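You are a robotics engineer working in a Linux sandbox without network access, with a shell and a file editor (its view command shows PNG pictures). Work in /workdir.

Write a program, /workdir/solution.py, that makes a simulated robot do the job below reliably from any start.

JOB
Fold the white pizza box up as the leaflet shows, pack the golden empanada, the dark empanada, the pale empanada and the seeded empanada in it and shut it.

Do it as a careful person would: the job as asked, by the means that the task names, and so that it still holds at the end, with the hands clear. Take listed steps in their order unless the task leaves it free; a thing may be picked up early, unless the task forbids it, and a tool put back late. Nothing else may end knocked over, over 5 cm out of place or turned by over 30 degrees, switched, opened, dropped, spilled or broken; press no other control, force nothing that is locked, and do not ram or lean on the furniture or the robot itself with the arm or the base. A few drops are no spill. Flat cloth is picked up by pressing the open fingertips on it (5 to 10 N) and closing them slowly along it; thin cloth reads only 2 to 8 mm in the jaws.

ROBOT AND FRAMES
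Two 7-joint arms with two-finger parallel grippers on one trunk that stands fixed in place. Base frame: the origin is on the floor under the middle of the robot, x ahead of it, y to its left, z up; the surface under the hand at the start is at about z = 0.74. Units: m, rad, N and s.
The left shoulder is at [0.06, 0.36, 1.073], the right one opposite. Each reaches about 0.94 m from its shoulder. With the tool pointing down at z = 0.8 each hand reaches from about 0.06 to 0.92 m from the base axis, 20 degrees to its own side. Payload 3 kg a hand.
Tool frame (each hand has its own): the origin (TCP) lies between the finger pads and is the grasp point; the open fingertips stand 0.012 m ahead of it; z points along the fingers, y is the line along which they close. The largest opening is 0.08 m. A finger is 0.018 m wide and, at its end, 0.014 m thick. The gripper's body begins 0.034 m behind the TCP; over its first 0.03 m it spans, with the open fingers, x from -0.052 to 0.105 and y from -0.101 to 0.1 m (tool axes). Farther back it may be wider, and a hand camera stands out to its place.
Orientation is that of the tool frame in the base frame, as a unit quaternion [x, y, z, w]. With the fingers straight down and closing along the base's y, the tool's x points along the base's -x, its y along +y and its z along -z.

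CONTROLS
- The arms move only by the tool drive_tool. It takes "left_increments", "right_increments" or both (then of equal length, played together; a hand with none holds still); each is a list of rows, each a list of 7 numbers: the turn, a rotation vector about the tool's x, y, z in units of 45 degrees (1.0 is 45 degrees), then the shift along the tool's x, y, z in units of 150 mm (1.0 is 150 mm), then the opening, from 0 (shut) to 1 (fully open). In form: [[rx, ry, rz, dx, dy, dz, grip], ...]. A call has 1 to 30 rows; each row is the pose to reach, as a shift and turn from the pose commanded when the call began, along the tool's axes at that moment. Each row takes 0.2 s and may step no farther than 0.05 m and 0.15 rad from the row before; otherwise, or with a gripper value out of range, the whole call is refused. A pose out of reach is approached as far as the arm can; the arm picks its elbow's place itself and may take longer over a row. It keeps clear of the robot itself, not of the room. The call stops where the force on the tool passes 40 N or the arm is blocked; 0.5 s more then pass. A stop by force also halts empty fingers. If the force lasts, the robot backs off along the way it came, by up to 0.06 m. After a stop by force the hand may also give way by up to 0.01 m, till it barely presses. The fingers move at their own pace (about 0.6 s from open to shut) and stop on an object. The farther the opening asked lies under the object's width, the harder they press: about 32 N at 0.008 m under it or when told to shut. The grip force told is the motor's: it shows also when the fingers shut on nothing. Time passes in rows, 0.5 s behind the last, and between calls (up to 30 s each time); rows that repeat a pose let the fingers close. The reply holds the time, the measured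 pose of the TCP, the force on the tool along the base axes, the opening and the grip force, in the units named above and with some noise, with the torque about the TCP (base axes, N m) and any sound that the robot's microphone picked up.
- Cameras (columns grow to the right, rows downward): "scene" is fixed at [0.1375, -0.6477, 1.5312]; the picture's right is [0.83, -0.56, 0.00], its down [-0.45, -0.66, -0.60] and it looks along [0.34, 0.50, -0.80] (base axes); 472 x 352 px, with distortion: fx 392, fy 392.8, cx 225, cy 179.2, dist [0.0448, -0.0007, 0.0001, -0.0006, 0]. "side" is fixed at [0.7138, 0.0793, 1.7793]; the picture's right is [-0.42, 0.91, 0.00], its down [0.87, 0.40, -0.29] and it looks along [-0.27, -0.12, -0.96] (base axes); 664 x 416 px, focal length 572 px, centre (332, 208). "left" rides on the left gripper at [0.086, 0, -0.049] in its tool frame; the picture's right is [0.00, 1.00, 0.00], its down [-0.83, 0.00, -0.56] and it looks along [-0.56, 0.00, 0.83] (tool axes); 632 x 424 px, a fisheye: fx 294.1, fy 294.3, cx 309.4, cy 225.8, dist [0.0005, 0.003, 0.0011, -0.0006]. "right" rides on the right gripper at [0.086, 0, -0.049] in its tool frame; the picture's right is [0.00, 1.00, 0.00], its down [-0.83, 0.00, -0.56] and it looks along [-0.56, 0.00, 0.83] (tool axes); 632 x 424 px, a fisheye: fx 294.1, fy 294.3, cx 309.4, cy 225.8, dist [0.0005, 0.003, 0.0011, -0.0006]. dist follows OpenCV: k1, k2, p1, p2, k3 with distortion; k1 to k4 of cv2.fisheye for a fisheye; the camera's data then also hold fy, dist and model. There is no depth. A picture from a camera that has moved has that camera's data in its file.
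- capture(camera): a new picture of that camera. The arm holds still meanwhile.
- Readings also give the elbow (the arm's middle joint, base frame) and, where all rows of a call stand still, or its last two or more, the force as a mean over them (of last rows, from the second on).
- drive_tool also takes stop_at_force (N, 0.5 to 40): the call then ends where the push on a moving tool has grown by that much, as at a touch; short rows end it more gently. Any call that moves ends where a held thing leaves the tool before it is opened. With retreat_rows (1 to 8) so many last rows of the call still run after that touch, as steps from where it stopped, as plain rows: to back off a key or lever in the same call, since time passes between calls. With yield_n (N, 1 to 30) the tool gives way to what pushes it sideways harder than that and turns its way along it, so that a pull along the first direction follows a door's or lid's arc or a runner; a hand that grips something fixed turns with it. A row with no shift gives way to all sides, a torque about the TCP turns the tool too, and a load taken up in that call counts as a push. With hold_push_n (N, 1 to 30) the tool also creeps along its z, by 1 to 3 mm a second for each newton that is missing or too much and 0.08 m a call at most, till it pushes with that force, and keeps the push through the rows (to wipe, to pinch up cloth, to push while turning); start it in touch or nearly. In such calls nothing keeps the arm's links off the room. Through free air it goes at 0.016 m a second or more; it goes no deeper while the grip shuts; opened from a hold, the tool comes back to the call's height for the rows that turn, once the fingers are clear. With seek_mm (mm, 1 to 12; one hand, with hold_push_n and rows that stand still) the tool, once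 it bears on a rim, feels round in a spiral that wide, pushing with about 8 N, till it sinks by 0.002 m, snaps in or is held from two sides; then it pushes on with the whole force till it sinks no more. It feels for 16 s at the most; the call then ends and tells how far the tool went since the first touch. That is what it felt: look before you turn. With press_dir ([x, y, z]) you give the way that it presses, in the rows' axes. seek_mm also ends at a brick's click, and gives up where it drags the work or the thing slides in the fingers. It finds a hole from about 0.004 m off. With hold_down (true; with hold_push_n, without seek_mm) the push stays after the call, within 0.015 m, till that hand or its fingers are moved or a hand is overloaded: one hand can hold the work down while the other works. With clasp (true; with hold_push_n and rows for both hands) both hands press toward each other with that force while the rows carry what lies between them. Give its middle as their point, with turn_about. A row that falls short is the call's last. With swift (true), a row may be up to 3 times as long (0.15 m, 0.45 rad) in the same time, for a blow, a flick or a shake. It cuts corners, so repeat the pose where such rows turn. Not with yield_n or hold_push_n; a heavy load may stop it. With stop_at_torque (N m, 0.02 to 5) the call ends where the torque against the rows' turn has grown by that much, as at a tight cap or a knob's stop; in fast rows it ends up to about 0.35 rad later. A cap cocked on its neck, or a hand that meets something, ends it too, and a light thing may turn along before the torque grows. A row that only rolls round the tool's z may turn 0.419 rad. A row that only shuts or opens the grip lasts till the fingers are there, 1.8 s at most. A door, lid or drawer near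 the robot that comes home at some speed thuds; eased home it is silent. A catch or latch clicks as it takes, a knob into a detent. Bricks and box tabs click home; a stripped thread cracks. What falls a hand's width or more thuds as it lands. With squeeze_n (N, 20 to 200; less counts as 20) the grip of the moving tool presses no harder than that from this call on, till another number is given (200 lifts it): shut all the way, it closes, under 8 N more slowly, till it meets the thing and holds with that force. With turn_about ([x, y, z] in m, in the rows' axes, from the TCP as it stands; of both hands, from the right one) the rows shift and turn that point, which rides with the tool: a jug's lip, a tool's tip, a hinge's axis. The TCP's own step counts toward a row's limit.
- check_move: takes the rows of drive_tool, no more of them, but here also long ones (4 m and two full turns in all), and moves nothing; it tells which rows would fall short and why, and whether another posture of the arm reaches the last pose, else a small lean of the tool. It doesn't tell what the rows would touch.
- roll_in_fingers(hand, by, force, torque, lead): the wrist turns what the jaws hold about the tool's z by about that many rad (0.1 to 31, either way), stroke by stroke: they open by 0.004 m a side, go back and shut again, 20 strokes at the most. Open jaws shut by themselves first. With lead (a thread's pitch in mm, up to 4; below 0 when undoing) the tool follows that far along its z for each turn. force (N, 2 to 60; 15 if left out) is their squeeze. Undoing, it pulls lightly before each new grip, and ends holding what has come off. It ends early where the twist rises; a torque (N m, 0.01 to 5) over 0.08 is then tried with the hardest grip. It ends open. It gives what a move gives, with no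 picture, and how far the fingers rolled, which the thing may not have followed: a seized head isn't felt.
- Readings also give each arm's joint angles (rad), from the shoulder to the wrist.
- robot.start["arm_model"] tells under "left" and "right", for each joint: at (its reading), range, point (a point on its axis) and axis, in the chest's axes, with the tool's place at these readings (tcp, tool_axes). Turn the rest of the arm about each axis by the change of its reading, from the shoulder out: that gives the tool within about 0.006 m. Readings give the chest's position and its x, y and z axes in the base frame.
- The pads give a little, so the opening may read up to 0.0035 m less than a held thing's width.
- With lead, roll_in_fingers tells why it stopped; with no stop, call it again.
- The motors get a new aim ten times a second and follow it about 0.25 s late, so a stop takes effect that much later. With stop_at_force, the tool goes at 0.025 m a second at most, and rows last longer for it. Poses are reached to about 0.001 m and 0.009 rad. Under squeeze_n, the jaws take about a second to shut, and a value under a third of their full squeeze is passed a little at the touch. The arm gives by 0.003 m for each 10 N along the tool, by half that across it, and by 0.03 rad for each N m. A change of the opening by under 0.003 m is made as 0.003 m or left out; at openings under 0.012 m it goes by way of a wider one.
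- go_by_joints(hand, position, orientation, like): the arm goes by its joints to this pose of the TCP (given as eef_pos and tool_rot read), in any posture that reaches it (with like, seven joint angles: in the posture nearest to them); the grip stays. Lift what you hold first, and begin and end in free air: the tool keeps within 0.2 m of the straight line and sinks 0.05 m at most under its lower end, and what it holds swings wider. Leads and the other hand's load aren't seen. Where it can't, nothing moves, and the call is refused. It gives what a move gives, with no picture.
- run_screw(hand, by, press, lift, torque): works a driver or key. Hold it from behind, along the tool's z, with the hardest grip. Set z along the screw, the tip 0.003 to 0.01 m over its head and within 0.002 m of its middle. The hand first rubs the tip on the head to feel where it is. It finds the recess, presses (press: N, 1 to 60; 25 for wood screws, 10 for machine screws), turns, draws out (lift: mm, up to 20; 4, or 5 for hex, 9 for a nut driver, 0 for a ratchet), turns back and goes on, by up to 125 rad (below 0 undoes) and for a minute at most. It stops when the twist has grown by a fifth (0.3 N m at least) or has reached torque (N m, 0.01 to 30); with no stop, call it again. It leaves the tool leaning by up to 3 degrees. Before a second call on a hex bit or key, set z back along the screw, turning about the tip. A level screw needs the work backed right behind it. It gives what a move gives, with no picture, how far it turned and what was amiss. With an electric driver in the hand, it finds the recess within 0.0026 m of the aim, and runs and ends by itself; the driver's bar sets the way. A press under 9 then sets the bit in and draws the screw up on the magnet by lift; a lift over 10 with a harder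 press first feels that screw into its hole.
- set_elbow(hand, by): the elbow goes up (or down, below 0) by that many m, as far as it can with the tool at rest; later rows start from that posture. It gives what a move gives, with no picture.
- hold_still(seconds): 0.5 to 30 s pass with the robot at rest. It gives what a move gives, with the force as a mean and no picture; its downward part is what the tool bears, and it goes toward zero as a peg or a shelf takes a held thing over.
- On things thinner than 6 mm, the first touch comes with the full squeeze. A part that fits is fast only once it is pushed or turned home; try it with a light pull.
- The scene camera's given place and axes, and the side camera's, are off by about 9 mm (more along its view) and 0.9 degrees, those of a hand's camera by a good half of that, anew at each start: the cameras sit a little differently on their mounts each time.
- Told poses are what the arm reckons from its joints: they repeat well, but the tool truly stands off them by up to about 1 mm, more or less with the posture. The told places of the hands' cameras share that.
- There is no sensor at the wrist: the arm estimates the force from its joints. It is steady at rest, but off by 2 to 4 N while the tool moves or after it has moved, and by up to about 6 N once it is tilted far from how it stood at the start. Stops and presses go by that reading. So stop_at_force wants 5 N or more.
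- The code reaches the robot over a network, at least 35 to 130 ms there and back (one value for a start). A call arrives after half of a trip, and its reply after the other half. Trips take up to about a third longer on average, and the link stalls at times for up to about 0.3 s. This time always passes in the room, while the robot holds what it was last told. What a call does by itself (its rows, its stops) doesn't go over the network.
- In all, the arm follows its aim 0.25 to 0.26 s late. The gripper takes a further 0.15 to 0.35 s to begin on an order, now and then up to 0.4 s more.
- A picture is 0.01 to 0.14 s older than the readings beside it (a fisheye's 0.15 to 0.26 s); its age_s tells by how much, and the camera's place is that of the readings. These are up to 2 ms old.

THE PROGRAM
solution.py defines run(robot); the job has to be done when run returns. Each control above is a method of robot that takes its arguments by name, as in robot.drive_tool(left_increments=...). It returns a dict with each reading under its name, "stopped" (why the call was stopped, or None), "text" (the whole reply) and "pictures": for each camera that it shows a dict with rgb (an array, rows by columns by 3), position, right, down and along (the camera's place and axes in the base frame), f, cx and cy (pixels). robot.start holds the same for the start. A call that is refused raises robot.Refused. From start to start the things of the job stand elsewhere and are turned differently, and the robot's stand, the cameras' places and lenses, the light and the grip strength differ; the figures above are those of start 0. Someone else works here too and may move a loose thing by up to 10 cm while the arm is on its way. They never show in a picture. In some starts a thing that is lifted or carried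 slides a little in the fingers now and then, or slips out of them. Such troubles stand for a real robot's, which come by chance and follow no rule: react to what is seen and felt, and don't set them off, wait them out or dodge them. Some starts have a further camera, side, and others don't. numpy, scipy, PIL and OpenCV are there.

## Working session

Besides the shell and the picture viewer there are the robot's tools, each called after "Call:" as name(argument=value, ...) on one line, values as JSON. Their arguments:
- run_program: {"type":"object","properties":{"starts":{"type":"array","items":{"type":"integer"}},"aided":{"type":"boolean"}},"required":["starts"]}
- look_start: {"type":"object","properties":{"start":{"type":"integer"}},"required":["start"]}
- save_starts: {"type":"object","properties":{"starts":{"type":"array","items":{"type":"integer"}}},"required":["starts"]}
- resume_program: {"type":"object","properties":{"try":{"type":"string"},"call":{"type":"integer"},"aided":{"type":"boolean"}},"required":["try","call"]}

Start 0 reads:
time: 0.0
left_eef_pos: [0.454, 0.2793, 1.0518]
left_tool_rot: [-0.001, 1.0, -0.001, 0.0]
left_ft_force: [0.0, 0.0, 0.0]
left_torque: [0.0, 0.0, 0.0]
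left_width: 0.0799
left_grasp_force: 0.1
left_joint angles: [0.087, -0.426, 0.11, 2.559, 0.054, 1.005, 0.159]
left_elbow: [0.0042, 0.356, 1.395]
right_eef_pos: [0.4794, -0.0758, 1.0296]
right_tool_rot: [0.0, 1.0, 0.0, 0.0]
right_ft_force: [0.0, 0.0, 0.0]
right_torque: [0.0, 0.0, 0.0]
right_width: 0.0799
right_grasp_force: 0.0
right_joint angles: [0.511, -0.075, 0.084, 2.271, 0.007, 0.946, 0.59]
right_elbow: [0.1079, -0.3251, 1.3941]
chest position: [-0.0003, -0.0001, 1.073]
chest axes: [[1.0, 0.0004, 0.0], [-0.0004, 1.0, 0.0], [0.0, 0.0, 1.0]]
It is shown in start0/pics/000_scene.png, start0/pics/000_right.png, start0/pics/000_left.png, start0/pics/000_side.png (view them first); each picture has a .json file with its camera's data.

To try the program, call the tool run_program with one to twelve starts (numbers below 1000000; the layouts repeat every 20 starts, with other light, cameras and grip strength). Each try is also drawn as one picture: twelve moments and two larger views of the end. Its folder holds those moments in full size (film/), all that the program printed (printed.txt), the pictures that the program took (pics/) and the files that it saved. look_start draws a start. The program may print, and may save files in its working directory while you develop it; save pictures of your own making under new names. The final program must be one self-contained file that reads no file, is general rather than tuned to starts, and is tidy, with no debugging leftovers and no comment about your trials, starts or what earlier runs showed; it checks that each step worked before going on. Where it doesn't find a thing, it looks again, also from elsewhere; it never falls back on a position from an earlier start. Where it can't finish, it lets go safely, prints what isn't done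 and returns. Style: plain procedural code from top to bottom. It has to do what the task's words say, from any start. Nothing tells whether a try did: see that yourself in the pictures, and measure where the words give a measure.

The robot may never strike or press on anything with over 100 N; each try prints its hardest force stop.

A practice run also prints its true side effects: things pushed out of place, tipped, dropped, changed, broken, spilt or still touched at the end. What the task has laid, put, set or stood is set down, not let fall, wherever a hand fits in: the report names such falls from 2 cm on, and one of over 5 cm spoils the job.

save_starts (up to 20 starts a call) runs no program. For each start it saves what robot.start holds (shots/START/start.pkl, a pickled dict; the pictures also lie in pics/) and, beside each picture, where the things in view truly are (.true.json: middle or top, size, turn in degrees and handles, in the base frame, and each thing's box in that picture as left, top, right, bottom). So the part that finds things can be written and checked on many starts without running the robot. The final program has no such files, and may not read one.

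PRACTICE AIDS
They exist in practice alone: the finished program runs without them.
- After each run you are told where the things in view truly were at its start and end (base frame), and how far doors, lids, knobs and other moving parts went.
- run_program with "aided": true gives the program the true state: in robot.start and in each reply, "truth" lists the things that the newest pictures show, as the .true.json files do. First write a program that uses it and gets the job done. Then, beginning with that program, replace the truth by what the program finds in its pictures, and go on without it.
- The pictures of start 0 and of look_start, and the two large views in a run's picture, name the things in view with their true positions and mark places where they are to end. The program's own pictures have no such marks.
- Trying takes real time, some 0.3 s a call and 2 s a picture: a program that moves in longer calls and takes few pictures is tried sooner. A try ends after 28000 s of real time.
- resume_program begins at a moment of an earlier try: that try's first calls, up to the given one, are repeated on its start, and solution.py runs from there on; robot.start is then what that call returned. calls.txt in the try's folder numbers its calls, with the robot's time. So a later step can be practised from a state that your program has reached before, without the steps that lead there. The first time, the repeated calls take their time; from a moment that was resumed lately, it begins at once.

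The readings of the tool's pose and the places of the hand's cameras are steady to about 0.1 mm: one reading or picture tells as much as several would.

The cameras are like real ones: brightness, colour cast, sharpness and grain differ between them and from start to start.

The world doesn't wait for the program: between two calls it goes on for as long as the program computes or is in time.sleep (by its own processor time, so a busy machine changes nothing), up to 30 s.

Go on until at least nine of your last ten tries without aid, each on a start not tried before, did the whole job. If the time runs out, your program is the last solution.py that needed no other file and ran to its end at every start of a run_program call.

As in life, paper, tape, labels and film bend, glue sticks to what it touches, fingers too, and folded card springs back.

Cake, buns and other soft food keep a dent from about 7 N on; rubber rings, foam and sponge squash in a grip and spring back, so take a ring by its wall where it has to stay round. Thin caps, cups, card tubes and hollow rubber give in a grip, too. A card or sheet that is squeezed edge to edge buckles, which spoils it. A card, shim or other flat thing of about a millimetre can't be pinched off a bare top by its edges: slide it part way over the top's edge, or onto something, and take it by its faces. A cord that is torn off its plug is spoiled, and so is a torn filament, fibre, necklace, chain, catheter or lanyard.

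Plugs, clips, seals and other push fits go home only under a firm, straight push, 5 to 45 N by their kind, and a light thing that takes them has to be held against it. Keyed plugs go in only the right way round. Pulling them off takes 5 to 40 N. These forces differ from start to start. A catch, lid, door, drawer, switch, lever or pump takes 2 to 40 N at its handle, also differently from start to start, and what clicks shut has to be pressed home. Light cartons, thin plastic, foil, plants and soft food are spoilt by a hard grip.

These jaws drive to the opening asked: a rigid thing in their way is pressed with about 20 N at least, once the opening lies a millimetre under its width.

```bash
cd /workdir; ls -laR . | head -50; cat start0/pics/*.json | head -100; nproc; free -g; python3 -V
```

```text
.:
total 16
drwxr-xr-x  4 agent agent 4096 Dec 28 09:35 .
drwxr-xr-x 22 root  root  4096 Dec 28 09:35 ..
drwxr-xr-x  2 agent agent 4096 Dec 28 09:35 pics
drwxr-xr-x  3 agent agent 4096 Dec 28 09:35 start0

./pics:
total 8
drwxr-xr-x 2 agent agent 4096 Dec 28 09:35 .
drwxr-xr-x 4 agent agent 4096 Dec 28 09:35 ..

./start0:
total 12
drwxr-xr-x 3 agent agent 4096 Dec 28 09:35 .
drwxr-xr-x 4 agent agent 4096 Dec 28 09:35 ..
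drwxr-xr-x 2 agent agent 4096 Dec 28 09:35 pics

./start0/pics:
total 1432
drwxr-xr-x 2 agent agent   4096 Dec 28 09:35 .
drwxr-xr-x 3 agent agent   4096 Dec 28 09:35 ..
-rw-r--r-- 1 agent agent    267 Jan  1  1970 000_left.json
-rw-r--r-- 1 agent agent 366738 Jan  1  1970 000_left.png
-rw-r--r-- 1 agent agent    271 Jan  1  1970 000_right.json
-rw-r--r-- 1 agent agent 352340 Jan  1  1970 000_right.png
-rw-r--r-- 1 agent agent    278 Jan  1  1970 000_scene.json
-rw-r--r-- 1 agent agent 292335 Jan  1  1970 000_scene.png
-rw-r--r-- 1 agent agent    197 Jan  1  1970 000_side.json
-rw-r--r-- 1 agent agent 420090 Jan  1  1970 000_side.png
{"position": [0.367, 0.2796, 1.101], "right": [-0.0033, 1.0, -0.0014], "down": [0.826, 0.0036, 0.5637], "along": [0.5637, 0.0006, -0.826], "f": 294.1, "cx": 309.4, "cy": 225.8, "fy": 294.3, "dist": [0.0005, 0.003, 0.0011, -0.0006], "model": "fisheye", "age_s": 0.196}{"position": [0.394, -0.0756, 1.0793], "right": [-0.0021, 1.0, -0.0002], "down": [0.8258, 0.0018, 0.5639], "along": [0.5639, 0.0011, -0.8258], "f": 294.1, "cx": 309.4, "cy": 225.8, "fy": 294.3, "dist": [0.0005, 0.003, 0.0011, -0.0006], "model": "fisheye", "age_s": 0.224}{"position": [0.1375, -0.6477, 1.5312], "right": [0.8283, -0.5602, 0.0], "down": [-0.4485, -0.6632, -0.5992], "along": [0.3357, 0.4963, -0.8006], "f": 392.0, "cx": 225.0, "cy": 179.2, "fy": 392.8, "dist": [0.0448, -0.0007, 0.0001, -0.0006, 0], "model": "radial", "age_s": 0.031}{"position": [0.7138, 0.0793, 1.7793], "right": [-0.4167, 0.9091, 0.0], "down": [0.8692, 0.3984, -0.2928], "along": [-0.2662, -0.122, -0.9562], "f": 571.5, "cx": 332.0, "cy": 208.0, "age_s": 0.026}2
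               total        used        free      shared  buff/cache   available
Mem:               3           0           3           0           0           3
Swap:              0           0           0
Python 3.13.15
```

View /workdir/start0/pics/000_scene.png

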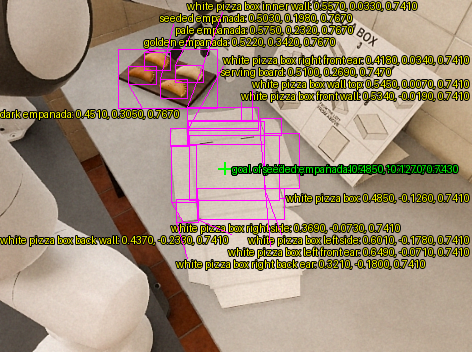

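View /workdir/start0/pics/000_right.png

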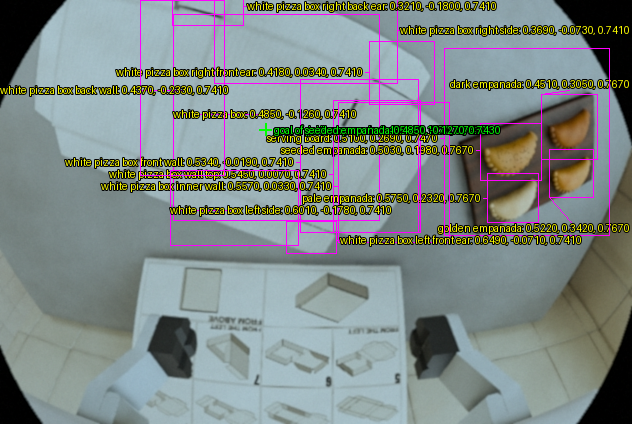

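View /workdir/start0/pics/000_left.png

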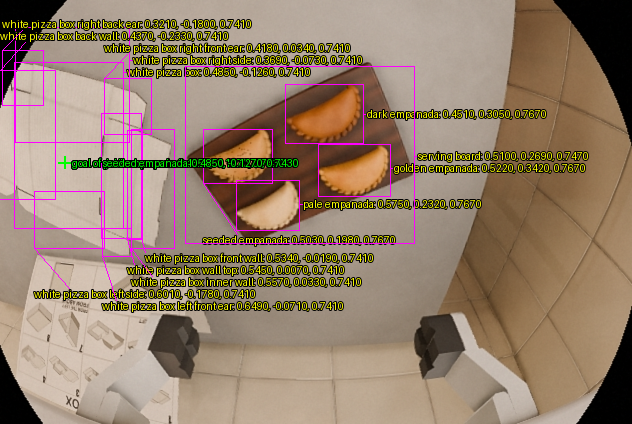

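View /workdir/start0/pics/000_side.png

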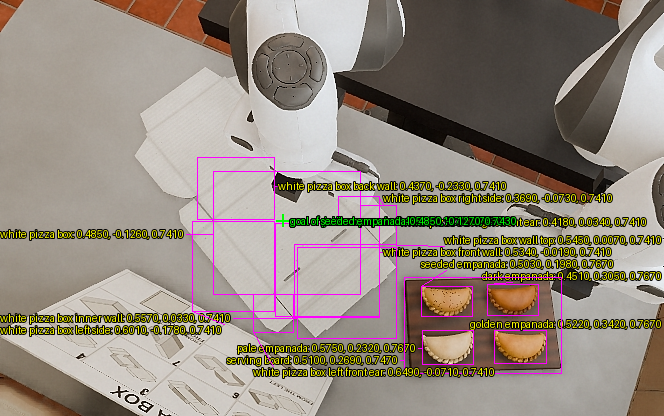

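Call:
save_starts(starts=[0,1,2,3,4,5,6,7,8,9,10,11,12,13,14,15,16,17,18,19])

```text
shots/0: start.pkl, pics/000_scene.true.json, pics/000_right.true.json, pics/000_left.true.json, pics/000_side.true.json
shots/1: start.pkl, pics/000_scene.true.json, pics/000_right.true.json, pics/000_left.true.json, pics/000_side.true.json
shots/2: start.pkl, pics/000_scene.true.json, pics/000_right.true.json, pics/000_left.true.json, pics/000_side.true.json
shots/3: start.pkl, pics/000_scene.true.json, pics/000_right.true.json, pics/000_left.true.json, pics/000_side.true.json
shots/4: start.pkl, pics/000_scene.true.json, pics/000_right.true.json, pics/000_left.true.json, pics/000_side.true.json
shots/5: start.pkl, pics/000_scene.true.json, pics/000_right.true.json, pics/000_left.true.json, pics/000_side.true.json
shots/6: start.pkl, pics/000_scene.true.json, pics/000_right.true.json, pics/000_left.true.json, pics/000_side.true.json
shots/7: start.pkl, pics/000_scene.true.json, pics/000_right.true.json, pics/000_left.true.json, pics/000_side.true.json
shots/8: start.pkl, pics/000_scene.true.json, pics/000_right.true.json, pics/000_left.true.json, pics/000_side.true.json
shots/9: start.pkl, pics/000_scene.true.json, pics/000_right.true.json, pics/000_left.true.json, pics/000_side.true.json
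shots/10: start.pkl, pics/000_scene.true.json, pics/000_right.true.json, pics/000_left.true.json, pics/000_side.true.json
shots/11: start.pkl, pics/000_scene.true.json, pics/000_right.true.json, pics/000_left.true.json, pics/000_side.true.json
shots/12: start.pkl, pics/000_scene.true.json, pics/000_right.true.json, pics/000_left.true.json, pics/000_side.true.json
shots/13: start.pkl, pics/000_scene.true.json, pics/000_right.true.json, pics/000_left.true.json, pics/000_side.true.json
shots/14: start.pkl, pics/000_scene.true.json, pics/000_right.true.json, pics/000_left.true.json, pics/000_side.true.json
shots/15: start.pkl, pics/000_scene.true.json, pics/000_right.true.json, pics/000_left.true.json, pics/000_side.true.json
shots/16: start.pkl, pics/000_scene.true.json, pics/000_right.true.json, pics/000_left.true.json, pics/000_side.true.json
shots/17: start.pkl, pics/000_scene.true.json, pics/000_right.true.json, pics/000_left.true.json, pics/000_side.true.json
shots/18: start.pkl, pics/000_scene.true.json, pics/000_right.true.json, pics/000_left.true.json, pics/000_side.true.json
shots/19: start.pkl, pics/000_scene.true.json, pics/000_right.true.json, pics/000_left.true.json, pics/000_side.true.json
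```

```bash
cd /workdir; ls -R shots/0; cat shots/0/pics/000_scene.true.json; python3 -c "
import pickle
d=pickle.load(open('shots/0/start.pkl','rb'))
for k,v in d.items():
    if k=='pictures':
        for c,p in v.items(): print(c,{a:(b if a!='rgb' else b.shape) for a,b in p.items()})
    else: print(k,repr(v))
"; pip list 2>/dev/null
```

```text
shots/0:
pics
start.pkl

shots/0/pics:
000_left.json
000_left.png
000_left.true.json
000_right.json
000_right.png
000_right.true.json
000_scene.json
000_scene.png
000_scene.true.json
000_side.json
000_side.png
000_side.true.json
{"time_s": 0.0, "things": [{"name": "white pizza box", "centre": [0.485, -0.126, 0.741], "size": [0.203, 0.183, 0.003], "yaw": 156.0, "tilt": 0, "foot_top_z": [0.74, 0.743], "box": [189, 135, 279, 200]}, {"name": "golden empanada", "centre": [0.522, 0.342, 0.767], "size": [0.088, 0.05, 0.026], "yaw": -68.0, "tilt": 0, "foot_top_z": [0.754, 0.78], "box": [144, 52, 170, 70]}, {"name": "white pizza box inside", "top": [0.485, -0.127, 0.743], "size": [0.176, 0.146], "yaw": 156.0}, {"name": "dark empanada", "centre": [0.451, 0.305, 0.767], "size": [0.088, 0.05, 0.026], "yaw": -61.0, "tilt": 0, "foot_top_z": [0.754, 0.78], "box": [128, 66, 156, 84]}, {"name": "pale empanada", "centre": [0.575, 0.232, 0.767], "size": [0.088, 0.05, 0.026], "yaw": -59.0, "tilt": 0, "foot_top_z": [0.754, 0.78], "box": [175, 65, 203, 82]}, {"name": "seeded empanada", "centre": [0.503, 0.198, 0.767], "size": [0.088, 0.05, 0.026], "yaw": -66.0, "tilt": 0, "foot_top_z": [0.754, 0.78], "box": [160, 79, 187, 98]}, {"name": "white pizza box front wall", "centre": [0.534, -0.019, 0.741], "moves": "turns", "axis": [0.91, -0.41, 0.0], "pivot": [0.523, -0.042, 0.741], "now": -0.0, "shut_open": [90.0, 0.0], "box": [187, 121, 264, 144]}, {"name":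 "white pizza box wall top", "centre": [0.545, 0.007, 0.741], "moves": "turns", "axis": [0.91, -0.41, 0.0], "pivot": [0.544, 0.004, 0.741], "now": -0.0, "shut_open": [90.0, 0.0], "box": [188, 120, 258, 130]}, {"name": "white pizza box right side", "centre": [0.369, -0.073, 0.741], "moves": "turns", "axis": [0.41, 0.91, 0.0], "pivot": [0.393, -0.084, 0.741], "now": 0.0, "shut_open": [90.0, 0.0], "box": [171, 145, 196, 202]}, {"name": "serving board", "centre": [0.51, 0.269, 0.747], "size": [0.16, 0.26, 0.014], "yaw": -154.0, "tilt": 0, "foot_top_z": [0.74, 0.754], "box": [118, 49, 217, 108]}, {"name": "white pizza box right front ear", "centre": [0.418, 0.034, 0.741], "handles": [[0.431, 0.053, 0.741]], "moves": "turns", "axis": [0.91, -0.41, 0.0], "pivot": [0.405, 0.007, 0.741], "now": -0.0, "shut_open": [90.0, 0.0], "box": [170, 128, 188, 146]}, {"name": "white pizza box inner wall", "centre": [0.557, 0.033, 0.741], "handles": [[0.564, 0.049, 0.741]], "moves": "turns", "axis": [0.91, -0.41, 0.0], "pivot": [0.547, 0.01, 0.741], "now": -0.0, "shut_open": [90.0, 0.0], "box": [187, 107, 258, 128]}, {"name": "white pizza box left side", "centre": [0.601, -0.178, 0.741], "moves": "turns", "axis": [-0.41, -0.91, 0.0], "pivot": [0.578, -0.168, 0.741], "now": 0.0, "shut_open": [90.0, 0.0], "box": [264, 133, 299, 188]}, {"name": "white pizza box back wall", "centre": [0.437, -0.233, 0.741], "moves": "turns", "axis": [-0.91, 0.41, 0.0], "pivot": [0.447, -0.209, 0.741], "now": -0.0, "shut_open": [90.0, 0.0], "box": [197, 188, 284, 219]}, {"name": "white pizza box left front ear", "centre": [0.649, -0.071, 0.741], "handles": [[0.649, -0.046, 0.741]], "moves": "turns", "axis": [0.91, -0.41, 0.0], "pivot": [0.638, -0.098, 0.741], "now": -0.0, "shut_open": [90.0, 0.0], "box": [260, 118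, 281, 135]}, {"name": "white pizza box right back ear", "centre": [0.321, -0.18, 0.741], "handles": [[0.316, -0.202, 0.741]], "moves": "turns", "axis": [-0.91, 0.41, 0.0], "pivot": [0.332, -0.153, 0.741], "now": 0.0, "shut_open": [90.0, 0.0], "box": [176, 199, 198, 222]}]}stopped None
text 'time: 0.0\nleft_eef_pos: [0.454, 0.2793, 1.0518]\nleft_tool_rot: [-0.001, 1.0, -0.001, 0.0]\nleft_ft_force: [0.0, 0.0, 0.0]\nleft_torque: [0.0, 0.0, 0.0]\nleft_width: 0.0799\nleft_grasp_force: 0.1\nleft_joint angles: [0.087, -0.426, 0.11, 2.559, 0.054, 1.005, 0.159]\nleft_elbow: [0.0042, 0.356, 1.395]\nright_eef_pos: [0.4794, -0.0758, 1.0296]\nright_tool_rot: [0.0, 1.0, 0.0, 0.0]\nright_ft_force: [0.0, 0.0, 0.0]\nright_torque: [0.0, 0.0, 0.0]\nright_width: 0.0799\nright_grasp_force: 0.0\nright_joint angles: [0.511, -0.075, 0.084, 2.271, 0.007, 0.946, 0.59]\nright_elbow: [0.1079, -0.3251, 1.3941]\nchest position: [-0.0003, -0.0001, 1.073]\nchest axes: [[1.0, 0.0004, 0.0], [-0.0004, 1.0, 0.0], [0.0, 0.0, 1.0]]'
time 0.0
left_eef_pos [0.454, 0.2793, 1.0518]
left_tool_rot [-0.001, 1.0, -0.001, 0.0]
left_ft_force [0.0, 0.0, 0.0]
left_torque [0.0, 0.0, 0.0]
left_width 0.0799
left_grasp_force 0.1
left_joint angles [0.087, -0.426, 0.11, 2.559, 0.054, 1.005, 0.159]
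left_elbow [0.0042, 0.356, 1.395]
right_eef_pos [0.4794, -0.0758, 1.0296]
right_tool_rot [0.0, 1.0, 0.0, 0.0]
right_ft_force [0.0, 0.0, 0.0]
right_torque [0.0, 0.0, 0.0]
right_width 0.0799
right_grasp_force 0.0
right_joint angles [0.511, -0.075, 0.084, 2.271, 0.007, 0.946, 0.59]
right_elbow [0.1079, -0.3251, 1.3941]
chest position [-0.0003, -0.0001, 1.073]
chest axes [[1.0, 0.0004, 0.0], [-0.0004, 1.0, 0.0], [0.0, 0.0, 1.0]]
scene {'position': array([ 0.1375, -0.6477,  1.5312]), 'right': array([ 0.8283, -0.5602,  0.    ]), 'down': array([-0.4485, -0.6632, -0.5992]), 'along': array([ 0.3357,  0.4963, -0.8006]), 'f': 392.0, 'cx': 225.0, 'cy': 179.2, 'fy': 392.8, 'dist': array([ 0.0448, -0.0007,  0.0001, -0.0006,  0.    ]), 'model': 'radial', 'age_s': 0.031, 'rgb': (352, 472, 3)}
right {'position': array([ 0.394 , -0.0756,  1.0793]), 'right': array([-2.1e-03,  1.0e+00, -2.0e-04]), 'down': array([0.8258, 0.0018, 0.5639]), 'along': array([ 0.5639,  0.0011, -0.8258]), 'f': 294.1, 'cx': 309.4, 'cy': 225.8, 'fy': 294.3, 'dist': array([ 0.0005,  0.003 ,  0.0011, -0.0006]), 'model': 'fisheye', 'age_s': 0.224, 'rgb': (424, 632, 3)}
left {'position': array([0.367 , 0.2796, 1.101 ]), 'right': array([-0.0033,  1.    , -0.0014]), 'down': array([0.826 , 0.0036, 0.5637]), 'along': array([ 5.637e-01,  6.000e-04, -8.260e-01]), 'f': 294.1, 'cx': 309.4, 'cy': 225.8, 'fy': 294.3, 'dist': array([ 0.0005,  0.003 ,  0.0011, -0.0006]), 'model': 'fisheye', 'age_s': 0.196, 'rgb': (424, 632, 3)}
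side {'position': array([0.7138, 0.0793, 1.7793]), 'right': array([-0.4167,  0.9091,  0.    ]), 'down': array([ 0.8692,  0.3984, -0.2928]), 'along': array([-0.2662, -0.122 , -0.9562]), 'f': 571.5, 'cx': 332.0, 'cy': 208.0, 'age_s': 0.026, 'rgb': (416, 664, 3)}
arm_model {'left': {'at': [0.08709, -0.42516, 0.10978, 2.559, 0.05463, 1.00583, 0.15952], 'range': [[-2.86234, 2.86234], [-1.72788, 1.72788], [-2.86234, 2.86234], [0.10472, 3.03687], [-2.86234, 2.86234], [-0.57596, 3.12414], [-3.64774, 2.07694]], 'point': [[0.06, 0.36, 0.0], [0.06, 0.36, 0.0], [-0.0698, 0.3713, 0.2879], [0.0038, 0.3558, 0.3217], [0.367, 0.2933, 0.1858], [0.367, 0.2933, 0.1858], [0.4539, 0.2794, 0.0788]], 'axis': [[0.0, 0.0, -1.0], [0.087, 0.9962, 0.0], [0.4108, -0.0359, -0.911], [0.1859, 0.9815, 0.0452], [-0.8341, 0.1334, 0.5352], [0.1573, 0.9876, -0.0009], [-0.0001, 0.0009, 1.0]], 'slides': [False, False, False, False, False, False, False], 'tcp': [0.4539, 0.2793, -0.0212], 'tool_axes': [[-1.0, -0.0016, -0.0001], [-0.0016, 1.0, -0.0009], [0.0001, -0.0009, -1.0]]}, 'right': {'at': [0.51121, -0.07522, 0.08325, 2.2705, 0.00768, 0.94579, 0.5894], 'range': [[-2.86234, 2.86234], [-1.72788, 1.72788], [-2.86234, 2.86234], [0.10472, 3.03687], [-2.86234, 2.86234], [-0.57596, 3.12414], [-3.64774, 2.07694]], 'point': [[0.06, -0.36, 0.0], [0.06, -0.36, 0.0], [0.0393, -0.3716, 0.3151], [0.1074, -0.3255, 0.3213], [0.4061, -0.1249, 0.1636], [0.4061, -0.1249, 0.1636], [0.4792, -0.076, 0.0567]], 'axis': [[0.0, 0.0, 1.0], [-0.4893, 0.8721, 0.0], [-0.0656, -0.0368, 0.9972], [-0.5599, 0.8286, -0.0062], [0.6742, 0.4511, -0.5848], [-0.5561, 0.8311, 0.0], [0.0003, 0.0002, -1.0]], 'slides': [False, False, False, False, False, False, False], 'tcp': [0.4792, -0.076, -0.0433], 'tool_axes': [[-1.0, -0.0003, -0.0003], [-0.0003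, 1.0, 0.0002], [0.0003, 0.0002, -1.0]]}}
```

```bash
cd /workdir; mkdir -p v; python3 -c "
import pickle,json,glob,os
import numpy as np
from PIL import Image
for s in range(20):
    T={}
    for f in glob.glob(f'shots/{s}/pics/*.true.json'):
        for t in json.load(open(f))['things']: T[t['name']]=t
    d=pickle.load(open(f'shots/{s}/start.pkl','rb'))
    b=T['white pizza box']; 
    print(s,b['centre'],b['size'],b['yaw'],'board',T['serving board']['centre'],T['serving board']['yaw'],T['golden empanada']['size'],list(d['pictures']),d['left_eef_pos'],d['right_eef_pos'],len(T))
    if s<3: print(list(T))
ims=[Image.open(f'shots/{s}/pics/000_scene.png') for s in range(20)]
print([i.size for i in ims])
W=Image.new('RGB',(472*4,352*5))
for i,m in enumerate(ims): W.paste(m.resize((472,352)),((i%4)*472,(i//4)*352))
W.save('v/scenes.png')
"
```

```text
0 [0.485, -0.126, 0.741] [0.203, 0.183, 0.003] 156.0 board [0.51, 0.269, 0.747] -154.0 [0.088, 0.05, 0.026] ['scene', 'right', 'left', 'side'] [0.454, 0.2793, 1.0518] [0.4794, -0.0758, 1.0296] 16
['white pizza box', 'golden empanada', 'white pizza box inside', 'dark empanada', 'pale empanada', 'seeded empanada', 'white pizza box front wall', 'white pizza box wall top', 'white pizza box right side', 'serving board', 'white pizza box right front ear', 'white pizza box inner wall', 'white pizza box left side', 'white pizza box back wall', 'white pizza box left front ear', 'white pizza box right back ear']
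1 [0.455, -0.273, 0.741] [0.203, 0.183, 0.003] 171.0 board [0.438, 0.192, 0.747] 31.0 [0.088, 0.05, 0.026] ['scene', 'right', 'left', 'side'] [0.5922, 0.2936, 1.0461] [0.5875, -0.2576, 0.9946] 16
['white pizza box', 'golden empanada', 'white pizza box inside', 'dark empanada', 'pale empanada', 'seeded empanada', 'white pizza box left side', 'white pizza box left front ear', 'leaflet', 'white pizza box left back ear', 'white pizza box front wall', 'white pizza box wall top', 'white pizza box inner wall', 'white pizza box back wall', 'serving board', 'white pizza box right side']
2 [0.474, -0.227, 0.741] [0.203, 0.183, 0.003] 153.0 board [0.499, 0.252, 0.747] 23.0 [0.088, 0.05, 0.026] ['scene', 'right', 'left', 'side'] [0.496, 0.3591, 1.0599] [0.5917, -0.1221, 1.0428] 16
['white pizza box', 'golden empanada', 'white pizza box inside', 'dark empanada', 'pale empanada', 'seeded empanada', 'white pizza box wall top', 'white pizza box front wall', 'white pizza box inner wall', 'white pizza box left front ear', 'leaflet', 'serving board', 'white pizza box left side', 'white pizza box right front ear', 'white pizza box right side', 'white pizza box back wall']
3 [0.532, -0.13, 0.741] [0.203, 0.183, 0.003] 156.0 board [0.718, 0.297, 0.747] -127.0 [0.088, 0.05, 0.026] ['scene', 'right', 'left', 'side'] [0.4787, 0.3722, 0.9925] [0.6518, -0.2093, 1.0131] 16
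4 [0.442, 0.016, 0.741] [0.203, 0.183, 0.003] -167.0 board [0.445, 0.411, 0.747] -17.0 [0.088, 0.05, 0.026] ['scene', 'right', 'left', 'side'] [0.4046, 0.5269, 0.9973] [0.5342, 0.0199, 0.9912] 16
5 [0.459, -0.329, 0.741] [0.203, 0.183, 0.003] 15.0 board [0.604, 0.247, 0.747] -37.0 [0.088, 0.05, 0.026] ['scene', 'right', 'left', 'side'] [0.5342, 0.2217, 1.0014] [0.5145, -0.1783, 1.0604] 16
6 [0.429, -0.177, 0.741] [0.203, 0.183, 0.003] 170.0 board [0.461, 0.234, 0.747] -111.0 [0.088, 0.05, 0.026] ['scene', 'right', 'left', 'side'] [0.4676, 0.3367, 1.051] [0.5168, -0.103, 1.0787] 16
7 [0.409, -0.141, 0.741] [0.203, 0.183, 0.003] -172.0 board [0.431, 0.252, 0.747] -111.0 [0.088, 0.05, 0.026] ['scene', 'right', 'left', 'side'] [0.4379, 0.3617, 1.0705] [0.4798, -0.0705, 1.0436] 16
8 [0.622, 0.034, 0.741] [0.203, 0.183, 0.003] 173.0 board [0.594, 0.403, 0.747] -178.0 [0.088, 0.05, 0.026] ['scene', 'right', 'left', 'side'] [0.4172, 0.4845, 0.9787] [0.5999, 0.0177, 0.9888] 16
9 [0.634, -0.238, 0.742] [0.203, 0.183, 0.003] 162.0 board [0.648, 0.12, 0.747] 93.0 [0.088, 0.05, 0.026] ['scene', 'right', 'left', 'side'] [0.6463, 0.1992, 0.9804] [0.4568, -0.2547, 1.0703] 16
10 [0.563, -0.308, 0.741] [0.203, 0.183, 0.003] 153.0 board [0.628, 0.142, 0.747] -74.0 [0.088, 0.05, 0.026] ['scene', 'right', 'left', 'side'] [0.5185, 0.1764, 1.008] [0.6207, -0.2802, 1.004] 16
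11 [0.493, -0.208, 0.741] [0.203, 0.183, 0.003] 148.0 board [0.55, 0.135, 0.747] 42.0 [0.088, 0.05, 0.026] ['scene', 'right', 'left', 'side'] [0.5466, 0.2013, 1.0621] [0.5739, -0.2381, 0.9891] 16
12 [0.387, -0.203, 0.741] [0.203, 0.183, 0.003] -177.0 board [0.481, 0.112, 0.747] -130.0 [0.088, 0.05, 0.026] ['scene', 'right', 'left', 'side'] [0.5087, 0.2282, 1.0058] [0.575, -0.2877, 1.0623] 16
13 [0.435, -0.142, 0.741] [0.203, 0.183, 0.003] 167.0 board [0.47, 0.24, 0.747] 2.0 [0.088, 0.05, 0.026] ['scene', 'right', 'left', 'side'] [0.4761, 0.3162, 1.0546] [0.5059, -0.1273, 1.0443] 16
14 [0.554, -0.168, 0.741] [0.203, 0.183, 0.003] 161.0 board [0.475, 0.178, 0.747] -16.0 [0.088, 0.05, 0.026] ['scene', 'right', 'left', 'side'] [0.5723, 0.279, 1.0241] [0.5498, -0.1969, 1.011] 16
15 [0.495, -0.256, 0.741] [0.203, 0.183, 0.003] 166.0 board [0.481, 0.179, 0.747] 13.0 [0.088, 0.05, 0.026] ['scene', 'right', 'left', 'side'] [0.6044, 0.1902, 1.0021] [0.4929, -0.1672, 1.024] 16
16 [0.476, -0.249, 0.741] [0.203, 0.183, 0.003] 154.0 board [0.656, 0.187, 0.747] 143.0 [0.088, 0.05, 0.026] ['scene', 'right', 'left', 'side'] [0.59, 0.2352, 1.0276] [0.5017, -0.215, 1.0425] 16
17 [0.524, -0.198, 0.741] [0.203, 0.183, 0.003] -164.0 board [0.503, 0.238, 0.747] -109.0 [0.088, 0.05, 0.026] ['scene', 'right', 'left', 'side'] [0.5238, 0.2272, 1.0756] [0.5097, -0.1959, 1.0207] 16
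18 [0.542, -0.082, 0.741] [0.203, 0.183, 0.003] 177.0 board [0.661, 0.375, 0.747] 105.0 [0.088, 0.05, 0.026] ['scene', 'right', 'left', 'side'] [0.5416, 0.4036, 0.9971] [0.5899, -0.1043, 1.0434] 16
19 [0.445, -0.238, 0.741] [0.203, 0.183, 0.003] 179.0 board [0.527, 0.096, 0.747] -83.0 [0.088, 0.05, 0.026] ['scene', 'right', 'left', 'side'] [0.6451, 0.2236, 1.0021] [0.5949, -0.3318, 1.0363] 16
[(472, 352), (472, 352), (472, 352), (472, 352), (472, 352), (472, 352), (472, 352), (472, 352), (472, 352), (472, 352), (472, 352), (472, 352), (472, 352), (472, 352), (472, 352), (472, 352), (472, 352), (472, 352), (472, 352), (472, 352)]
```

View /workdir/v/scenes.png

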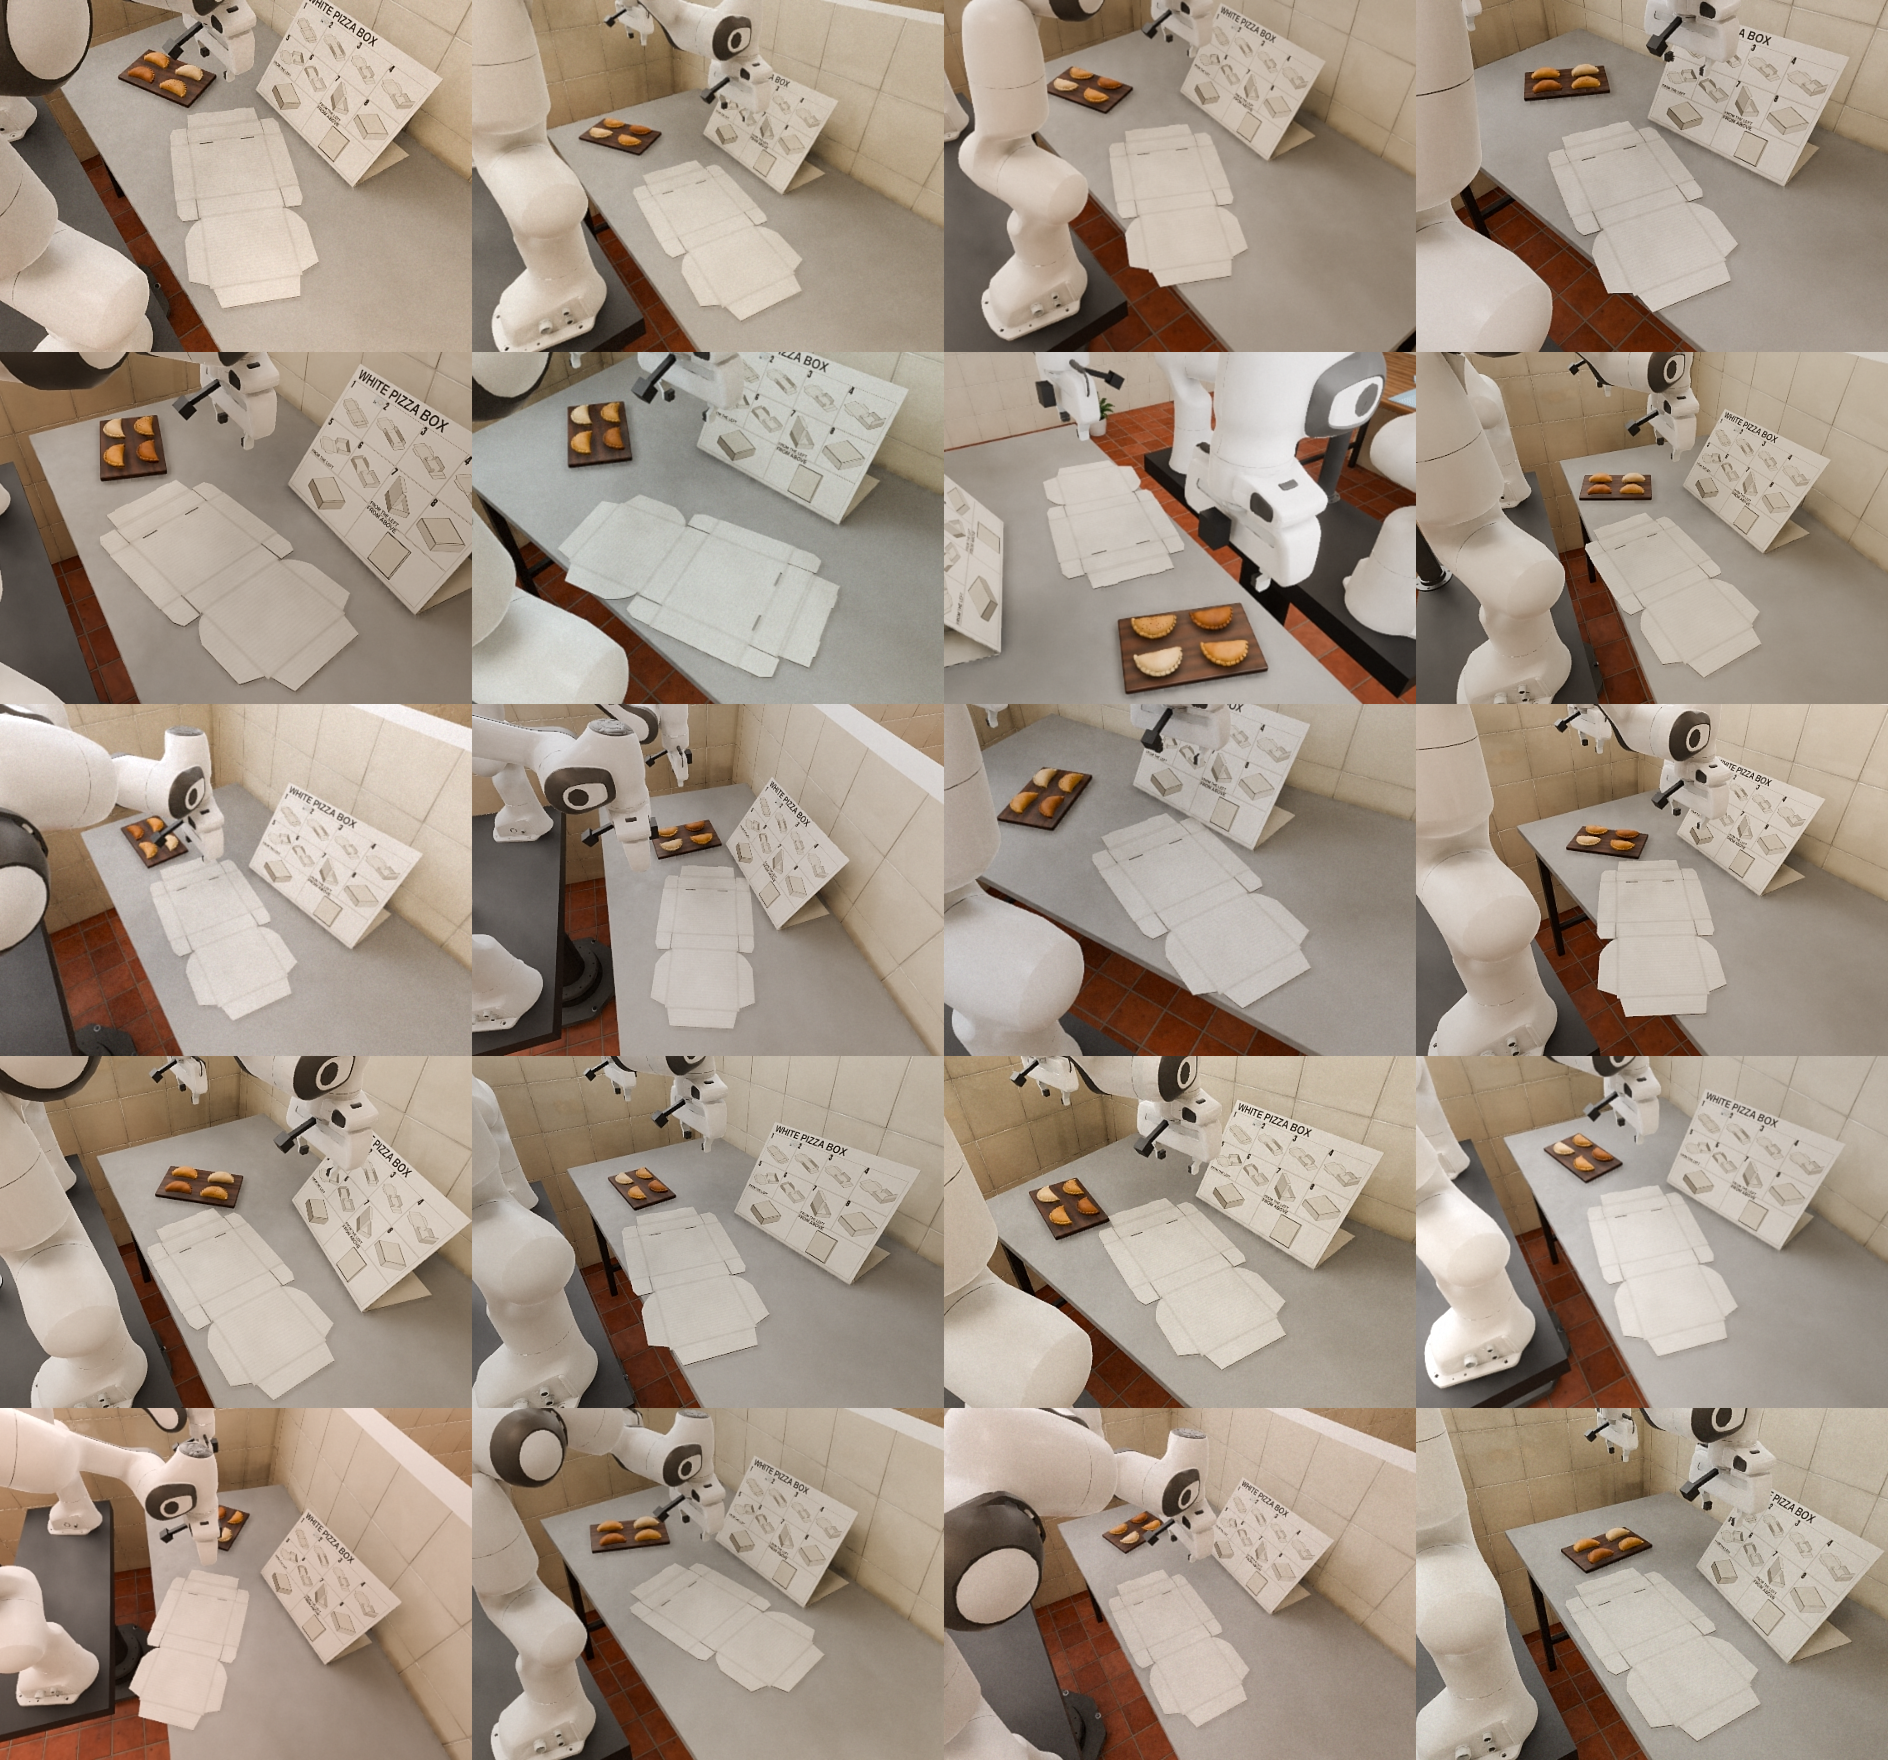

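```bash
cd /workdir; python3 -c "
import pickle,json,glob,os
import numpy as np
A={}
for s in range(20):
    T={}
    for f in glob.glob(f'shots/{s}/pics/*.true.json'):
        for t in json.load(open(f))['things']: T[t['name']]=t
    b=T['white pizza box']; c=np.array(b['centre']); a=np.radians(b['yaw'])
    R=np.array([[np.cos(a),-np.sin(a),0],[np.sin(a),np.cos(a),0],[0,0,1]])
    for n,t in T.items():
        if 'pivot' in t:
            A.setdefault(n,[]).append(np.r_[R.T@(np.array(t['centre'])-c),R.T@(np.array(t['pivot'])-c),R.T@np.array(t['axis']),R.T@(np.array(t.get('handles',[c])[0])-c),t['now'],t['shut_open']])
    if 'leaflet' in T: print(s,T['leaflet'])
np.set_printoptions(precision=4,suppress=True,linewidth=200)
for n,v in A.items(): print(n,len(v),np.mean(v,0))
"
```

```text
1 {'name': 'leaflet', 'centre': [0.791, -0.179, 0.873], 'size': [0.42, 0.193, 0.265], 'yaw': -92.0, 'tilt': 0, 'foot_top_z': [0.74, 1.005], 'box': [-26, 193, 187, 435]}
2 {'name': 'leaflet', 'centre': [0.826, -0.155, 0.873], 'size': [0.42, 0.193, 0.265], 'yaw': -92.0, 'tilt': 0, 'foot_top_z': [0.74, 1.005], 'box': [-26, 243, 188, 440]}
3 {'name': 'leaflet', 'centre': [0.846, -0.231, 0.873], 'size': [0.42, 0.193, 0.265], 'yaw': -89.0, 'tilt': 0, 'foot_top_z': [0.74, 1.005], 'box': [-24, 272, 171, 478]}
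5 {'name': 'leaflet', 'centre': [0.838, -0.196, 0.873], 'size': [0.42, 0.193, 0.265], 'yaw': -89.0, 'tilt': 0, 'foot_top_z': [0.74, 1.005], 'box': [-25, 252, 227, 478]}
6 {'name': 'leaflet', 'centre': [0.812, -0.162, 0.873], 'size': [0.42, 0.193, 0.265], 'yaw': -104.0, 'tilt': 0, 'foot_top_z': [0.74, 1.005], 'box': [-26, 239, 197, 448]}
10 {'name': 'leaflet', 'centre': [0.855, -0.249, 0.873], 'size': [0.42, 0.193, 0.265], 'yaw': -102.0, 'tilt': 0, 'foot_top_z': [0.74, 1.005], 'box': [-26, 247, 220, 471]}
11 {'name': 'leaflet', 'centre': [0.871, -0.171, 0.873], 'size': [0.42, 0.193, 0.265], 'yaw': -95.0, 'tilt': 0, 'foot_top_z': [0.74, 1.005], 'box': [5, 243, 244, 440]}
12 {'name': 'leaflet', 'centre': [0.759, -0.309, 0.873], 'size': [0.42, 0.193, 0.265], 'yaw': -102.0, 'tilt': 0, 'foot_top_z': [0.74, 1.005], 'box': [-26, 221, 171, 462]}
19 {'name': 'leaflet', 'centre': [0.777, -0.36, 0.873], 'size': [0.42, 0.193, 0.265], 'yaw': -99.0, 'tilt': 0, 'foot_top_z': [0.74, 1.005], 'box': [-25, 160, 135, 449]}
white pizza box front wall 18 [-0.     -0.1175  0.      0.     -0.0916  0.     -0.9997  0.      0.      0.      0.      0.      0.     90.      0.    ]
white pizza box wall top 18 [ 0.0001 -0.1462 -0.0001  0.0002 -0.1426 -0.0001 -0.9997  0.      0.      0.      0.      0.      0.     90.      0.    ]
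white pizza box right side 16 [ 0.1272  0.0002  0.      0.1015  0.0002  0.      0.001  -0.9996  0.      0.      0.      0.      0.     90.      0.    ]
white pizza box right front ear 12 [ 0.1272 -0.1175  0.      0.1278 -0.0882  0.     -0.9989 -0.0002  0.      0.1229 -0.1402 -0.0001  0.     90.      0.    ]
white pizza box inner wall 17 [-0.0002 -0.1743 -0.0001 -0.     -0.1494 -0.0001 -0.9996  0.0004  0.     -0.0001 -0.1917 -0.0001  0.     90.      0.    ]
white pizza box left side 18 [-0.1272 -0.      0.     -0.1016 -0.      0.      0.0006  1.      0.      0.      0.      0.      0.     90.      0.    ]
white pizza box back wall 20 [-0.0001  0.1173  0.     -0.      0.0916  0.      0.9995 -0.      0.      0.      0.      0.      0.     90.      0.    ]
white pizza box left front ear 17 [-0.127  -0.1175  0.     -0.1278 -0.0881  0.     -1.0001  0.0007  0.     -0.1168 -0.1402  0.      0.     90.      0.    ]
white pizza box right back ear 9 [ 0.1265  0.117   0.      0.1276  0.0885  0.      0.9988  0.0023  0.      0.1224  0.139   0.      0.     90.      0.    ]
white pizza box left back ear 14 [-0.1271  0.1167  0.     -0.1279  0.0881  0.      0.9998 -0.0005  0.     -0.117   0.1386  0.      0.     90.      0.    ]
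white pizza box left lid wing 5 [-0.1169  0.2326  0.     -0.097   0.2295  0.      0.0026  0.9997  0.     -0.1321  0.2443  0.      0.     90.      0.    ]
white pizza box right lid wing 2 [ 0.1154  0.2331  0.      0.0957  0.2299 -0.0005  0.0055 -0.9954  0.      0.1308  0.2454  0.      0.     90.      0.    ]
white pizza box lid 4 [-0.0011  0.2291 -0.0003 -0.0008  0.1425 -0.0003  0.9981  0.0015  0.      0.      0.      0.      0.     90.      0.    ]
white pizza box lid flap 1 [-0.0019  0.337   0.     -0.0015  0.3151  0.      0.9946  0.0027  0.     -0.0024  0.3506  0.      0.     90.      0.    ]
```

Call:
look_start(start=5)

```text
time: 0.0
left_eef_pos: [0.5342, 0.2217, 1.0014]
left_tool_rot: [0.001, 1.0, 0.0, 0.0]
left_ft_force: [0.0, 0.0, 0.0]
left_torque: [0.0, 0.0, 0.0]
left_width: 0.08
left_grasp_force: 0.0
left_joint angles: [0.199, -0.072, 0.086, 2.346, 0.007, 0.867, 0.278]
left_elbow: [0.1171, 0.3411, 1.3939]
right_eef_pos: [0.5145, -0.1783, 1.0604]
right_tool_rot: [0.0, 1.0, 0.0, 0.0]
right_ft_force: [0.0, 0.0, 0.0]
right_torque: [0.0, 0.0, 0.0]
right_width: 0.08
right_grasp_force: 0.0
right_joint angles: [0.278, -0.161, 0.099, 2.281, 0.019, 1.021, 0.367]
right_elbow: [0.087, -0.344, 1.3979]
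chest position: [0.0001, -0.0, 1.0731]
chest axes: [[1.0, 0.0, 0.0], [0.0, 1.0, 0.0], [0.0, 0.0, 1.0]]
pictures: runs/002_start5/pics/000_scene.png, runs/002_start5/pics/000_right.png, runs/002_start5/pics/000_left.png, runs/002_start5/pics/000_side.png
```

```bash
cd /workdir; cat > lib0.py <<'EOF'
import numpy as np, cv2, pickle
from scipy.spatial.transform import Rotation as Rot
np.set_printoptions(precision=4,suppress=True,linewidth=200)
S={}
def note(r):
    S['r']=r
    return r
def pose(h):
    r=S['r']; return np.array(r[h+'_eef_pos']),Rot.from_quat(r[h+'_tool_rot']).as_matrix()
def init(robot):
    S['robot']=robot; note(robot.start)
    S['cmd']={h:pose(h) for h in('left','right')}
    S['g']={h:min(1,robot.start[h+'_width']/0.08) for h in('left','right')}
def frame(z,x):
    z=np.array(z,float); z/=np.linalg.norm(z); x=np.array(x,float); x-=z*(x@z); x/=np.linalg.norm(x)
    return np.c_[x,np.cross(z,x),z]
def goto(h,p,R=None,g=None,step=0.04,**kw):
    p0,R0=S['cmd'][h]; p=np.array(p,float)
    if R is None: R=R0
    if g is None: g=S['g'][h]
    rv=Rot.from_matrix(R0.T@R).as_rotvec(); d=R0.T@(p-p0)
    n=int(max(1,np.ceil(np.linalg.norm(d)/step),np.ceil(np.linalg.norm(rv)/0.14)))
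    rows=[list(rv*k/n/(np.pi/4))+list(d*k/n/0.15)+[g] for k in range(1,n+1)]
    r=note(S['robot'].drive_tool(**{h+'_increments':rows},**kw))
    S['g'][h]=g
    S['cmd'][h]=(p,R) if not r['stopped'] else pose(h)
    return r
EOF
cat > exp.py <<'EOF'
def run(robot):
    init(robot)
    print([m for m in dir(robot) if not m.startswith('_')])
    # camera facing the leaflet
    for i,(p,tilt) in enumerate([([0.62,-0.179,0.98],15),([0.66,-0.28,0.96],20),([0.66,-0.08,0.96],20),([0.63,-0.28,0.87],20),([0.63,-0.08,0.87],20)]):
        t=np.radians(tilt)
        R=frame([np.sin(t),0,-np.cos(t)],[-1,0,0])
        r=goto('right',p,R)
        print(r['text'], list(r), list(r['pictures']))
        r=robot.capture(camera='right')
        print(r['text'], list(r), list(r['pictures']))
    R=frame([0,0,-1],[-1,0,0])
    goto('right',[0.45,-0.27,1.05],R)
    robot.capture(camera='right')
    robot.capture(camera='scene')
EOF
cat lib0.py exp.py > solution.py
```

```text
(no output)
```

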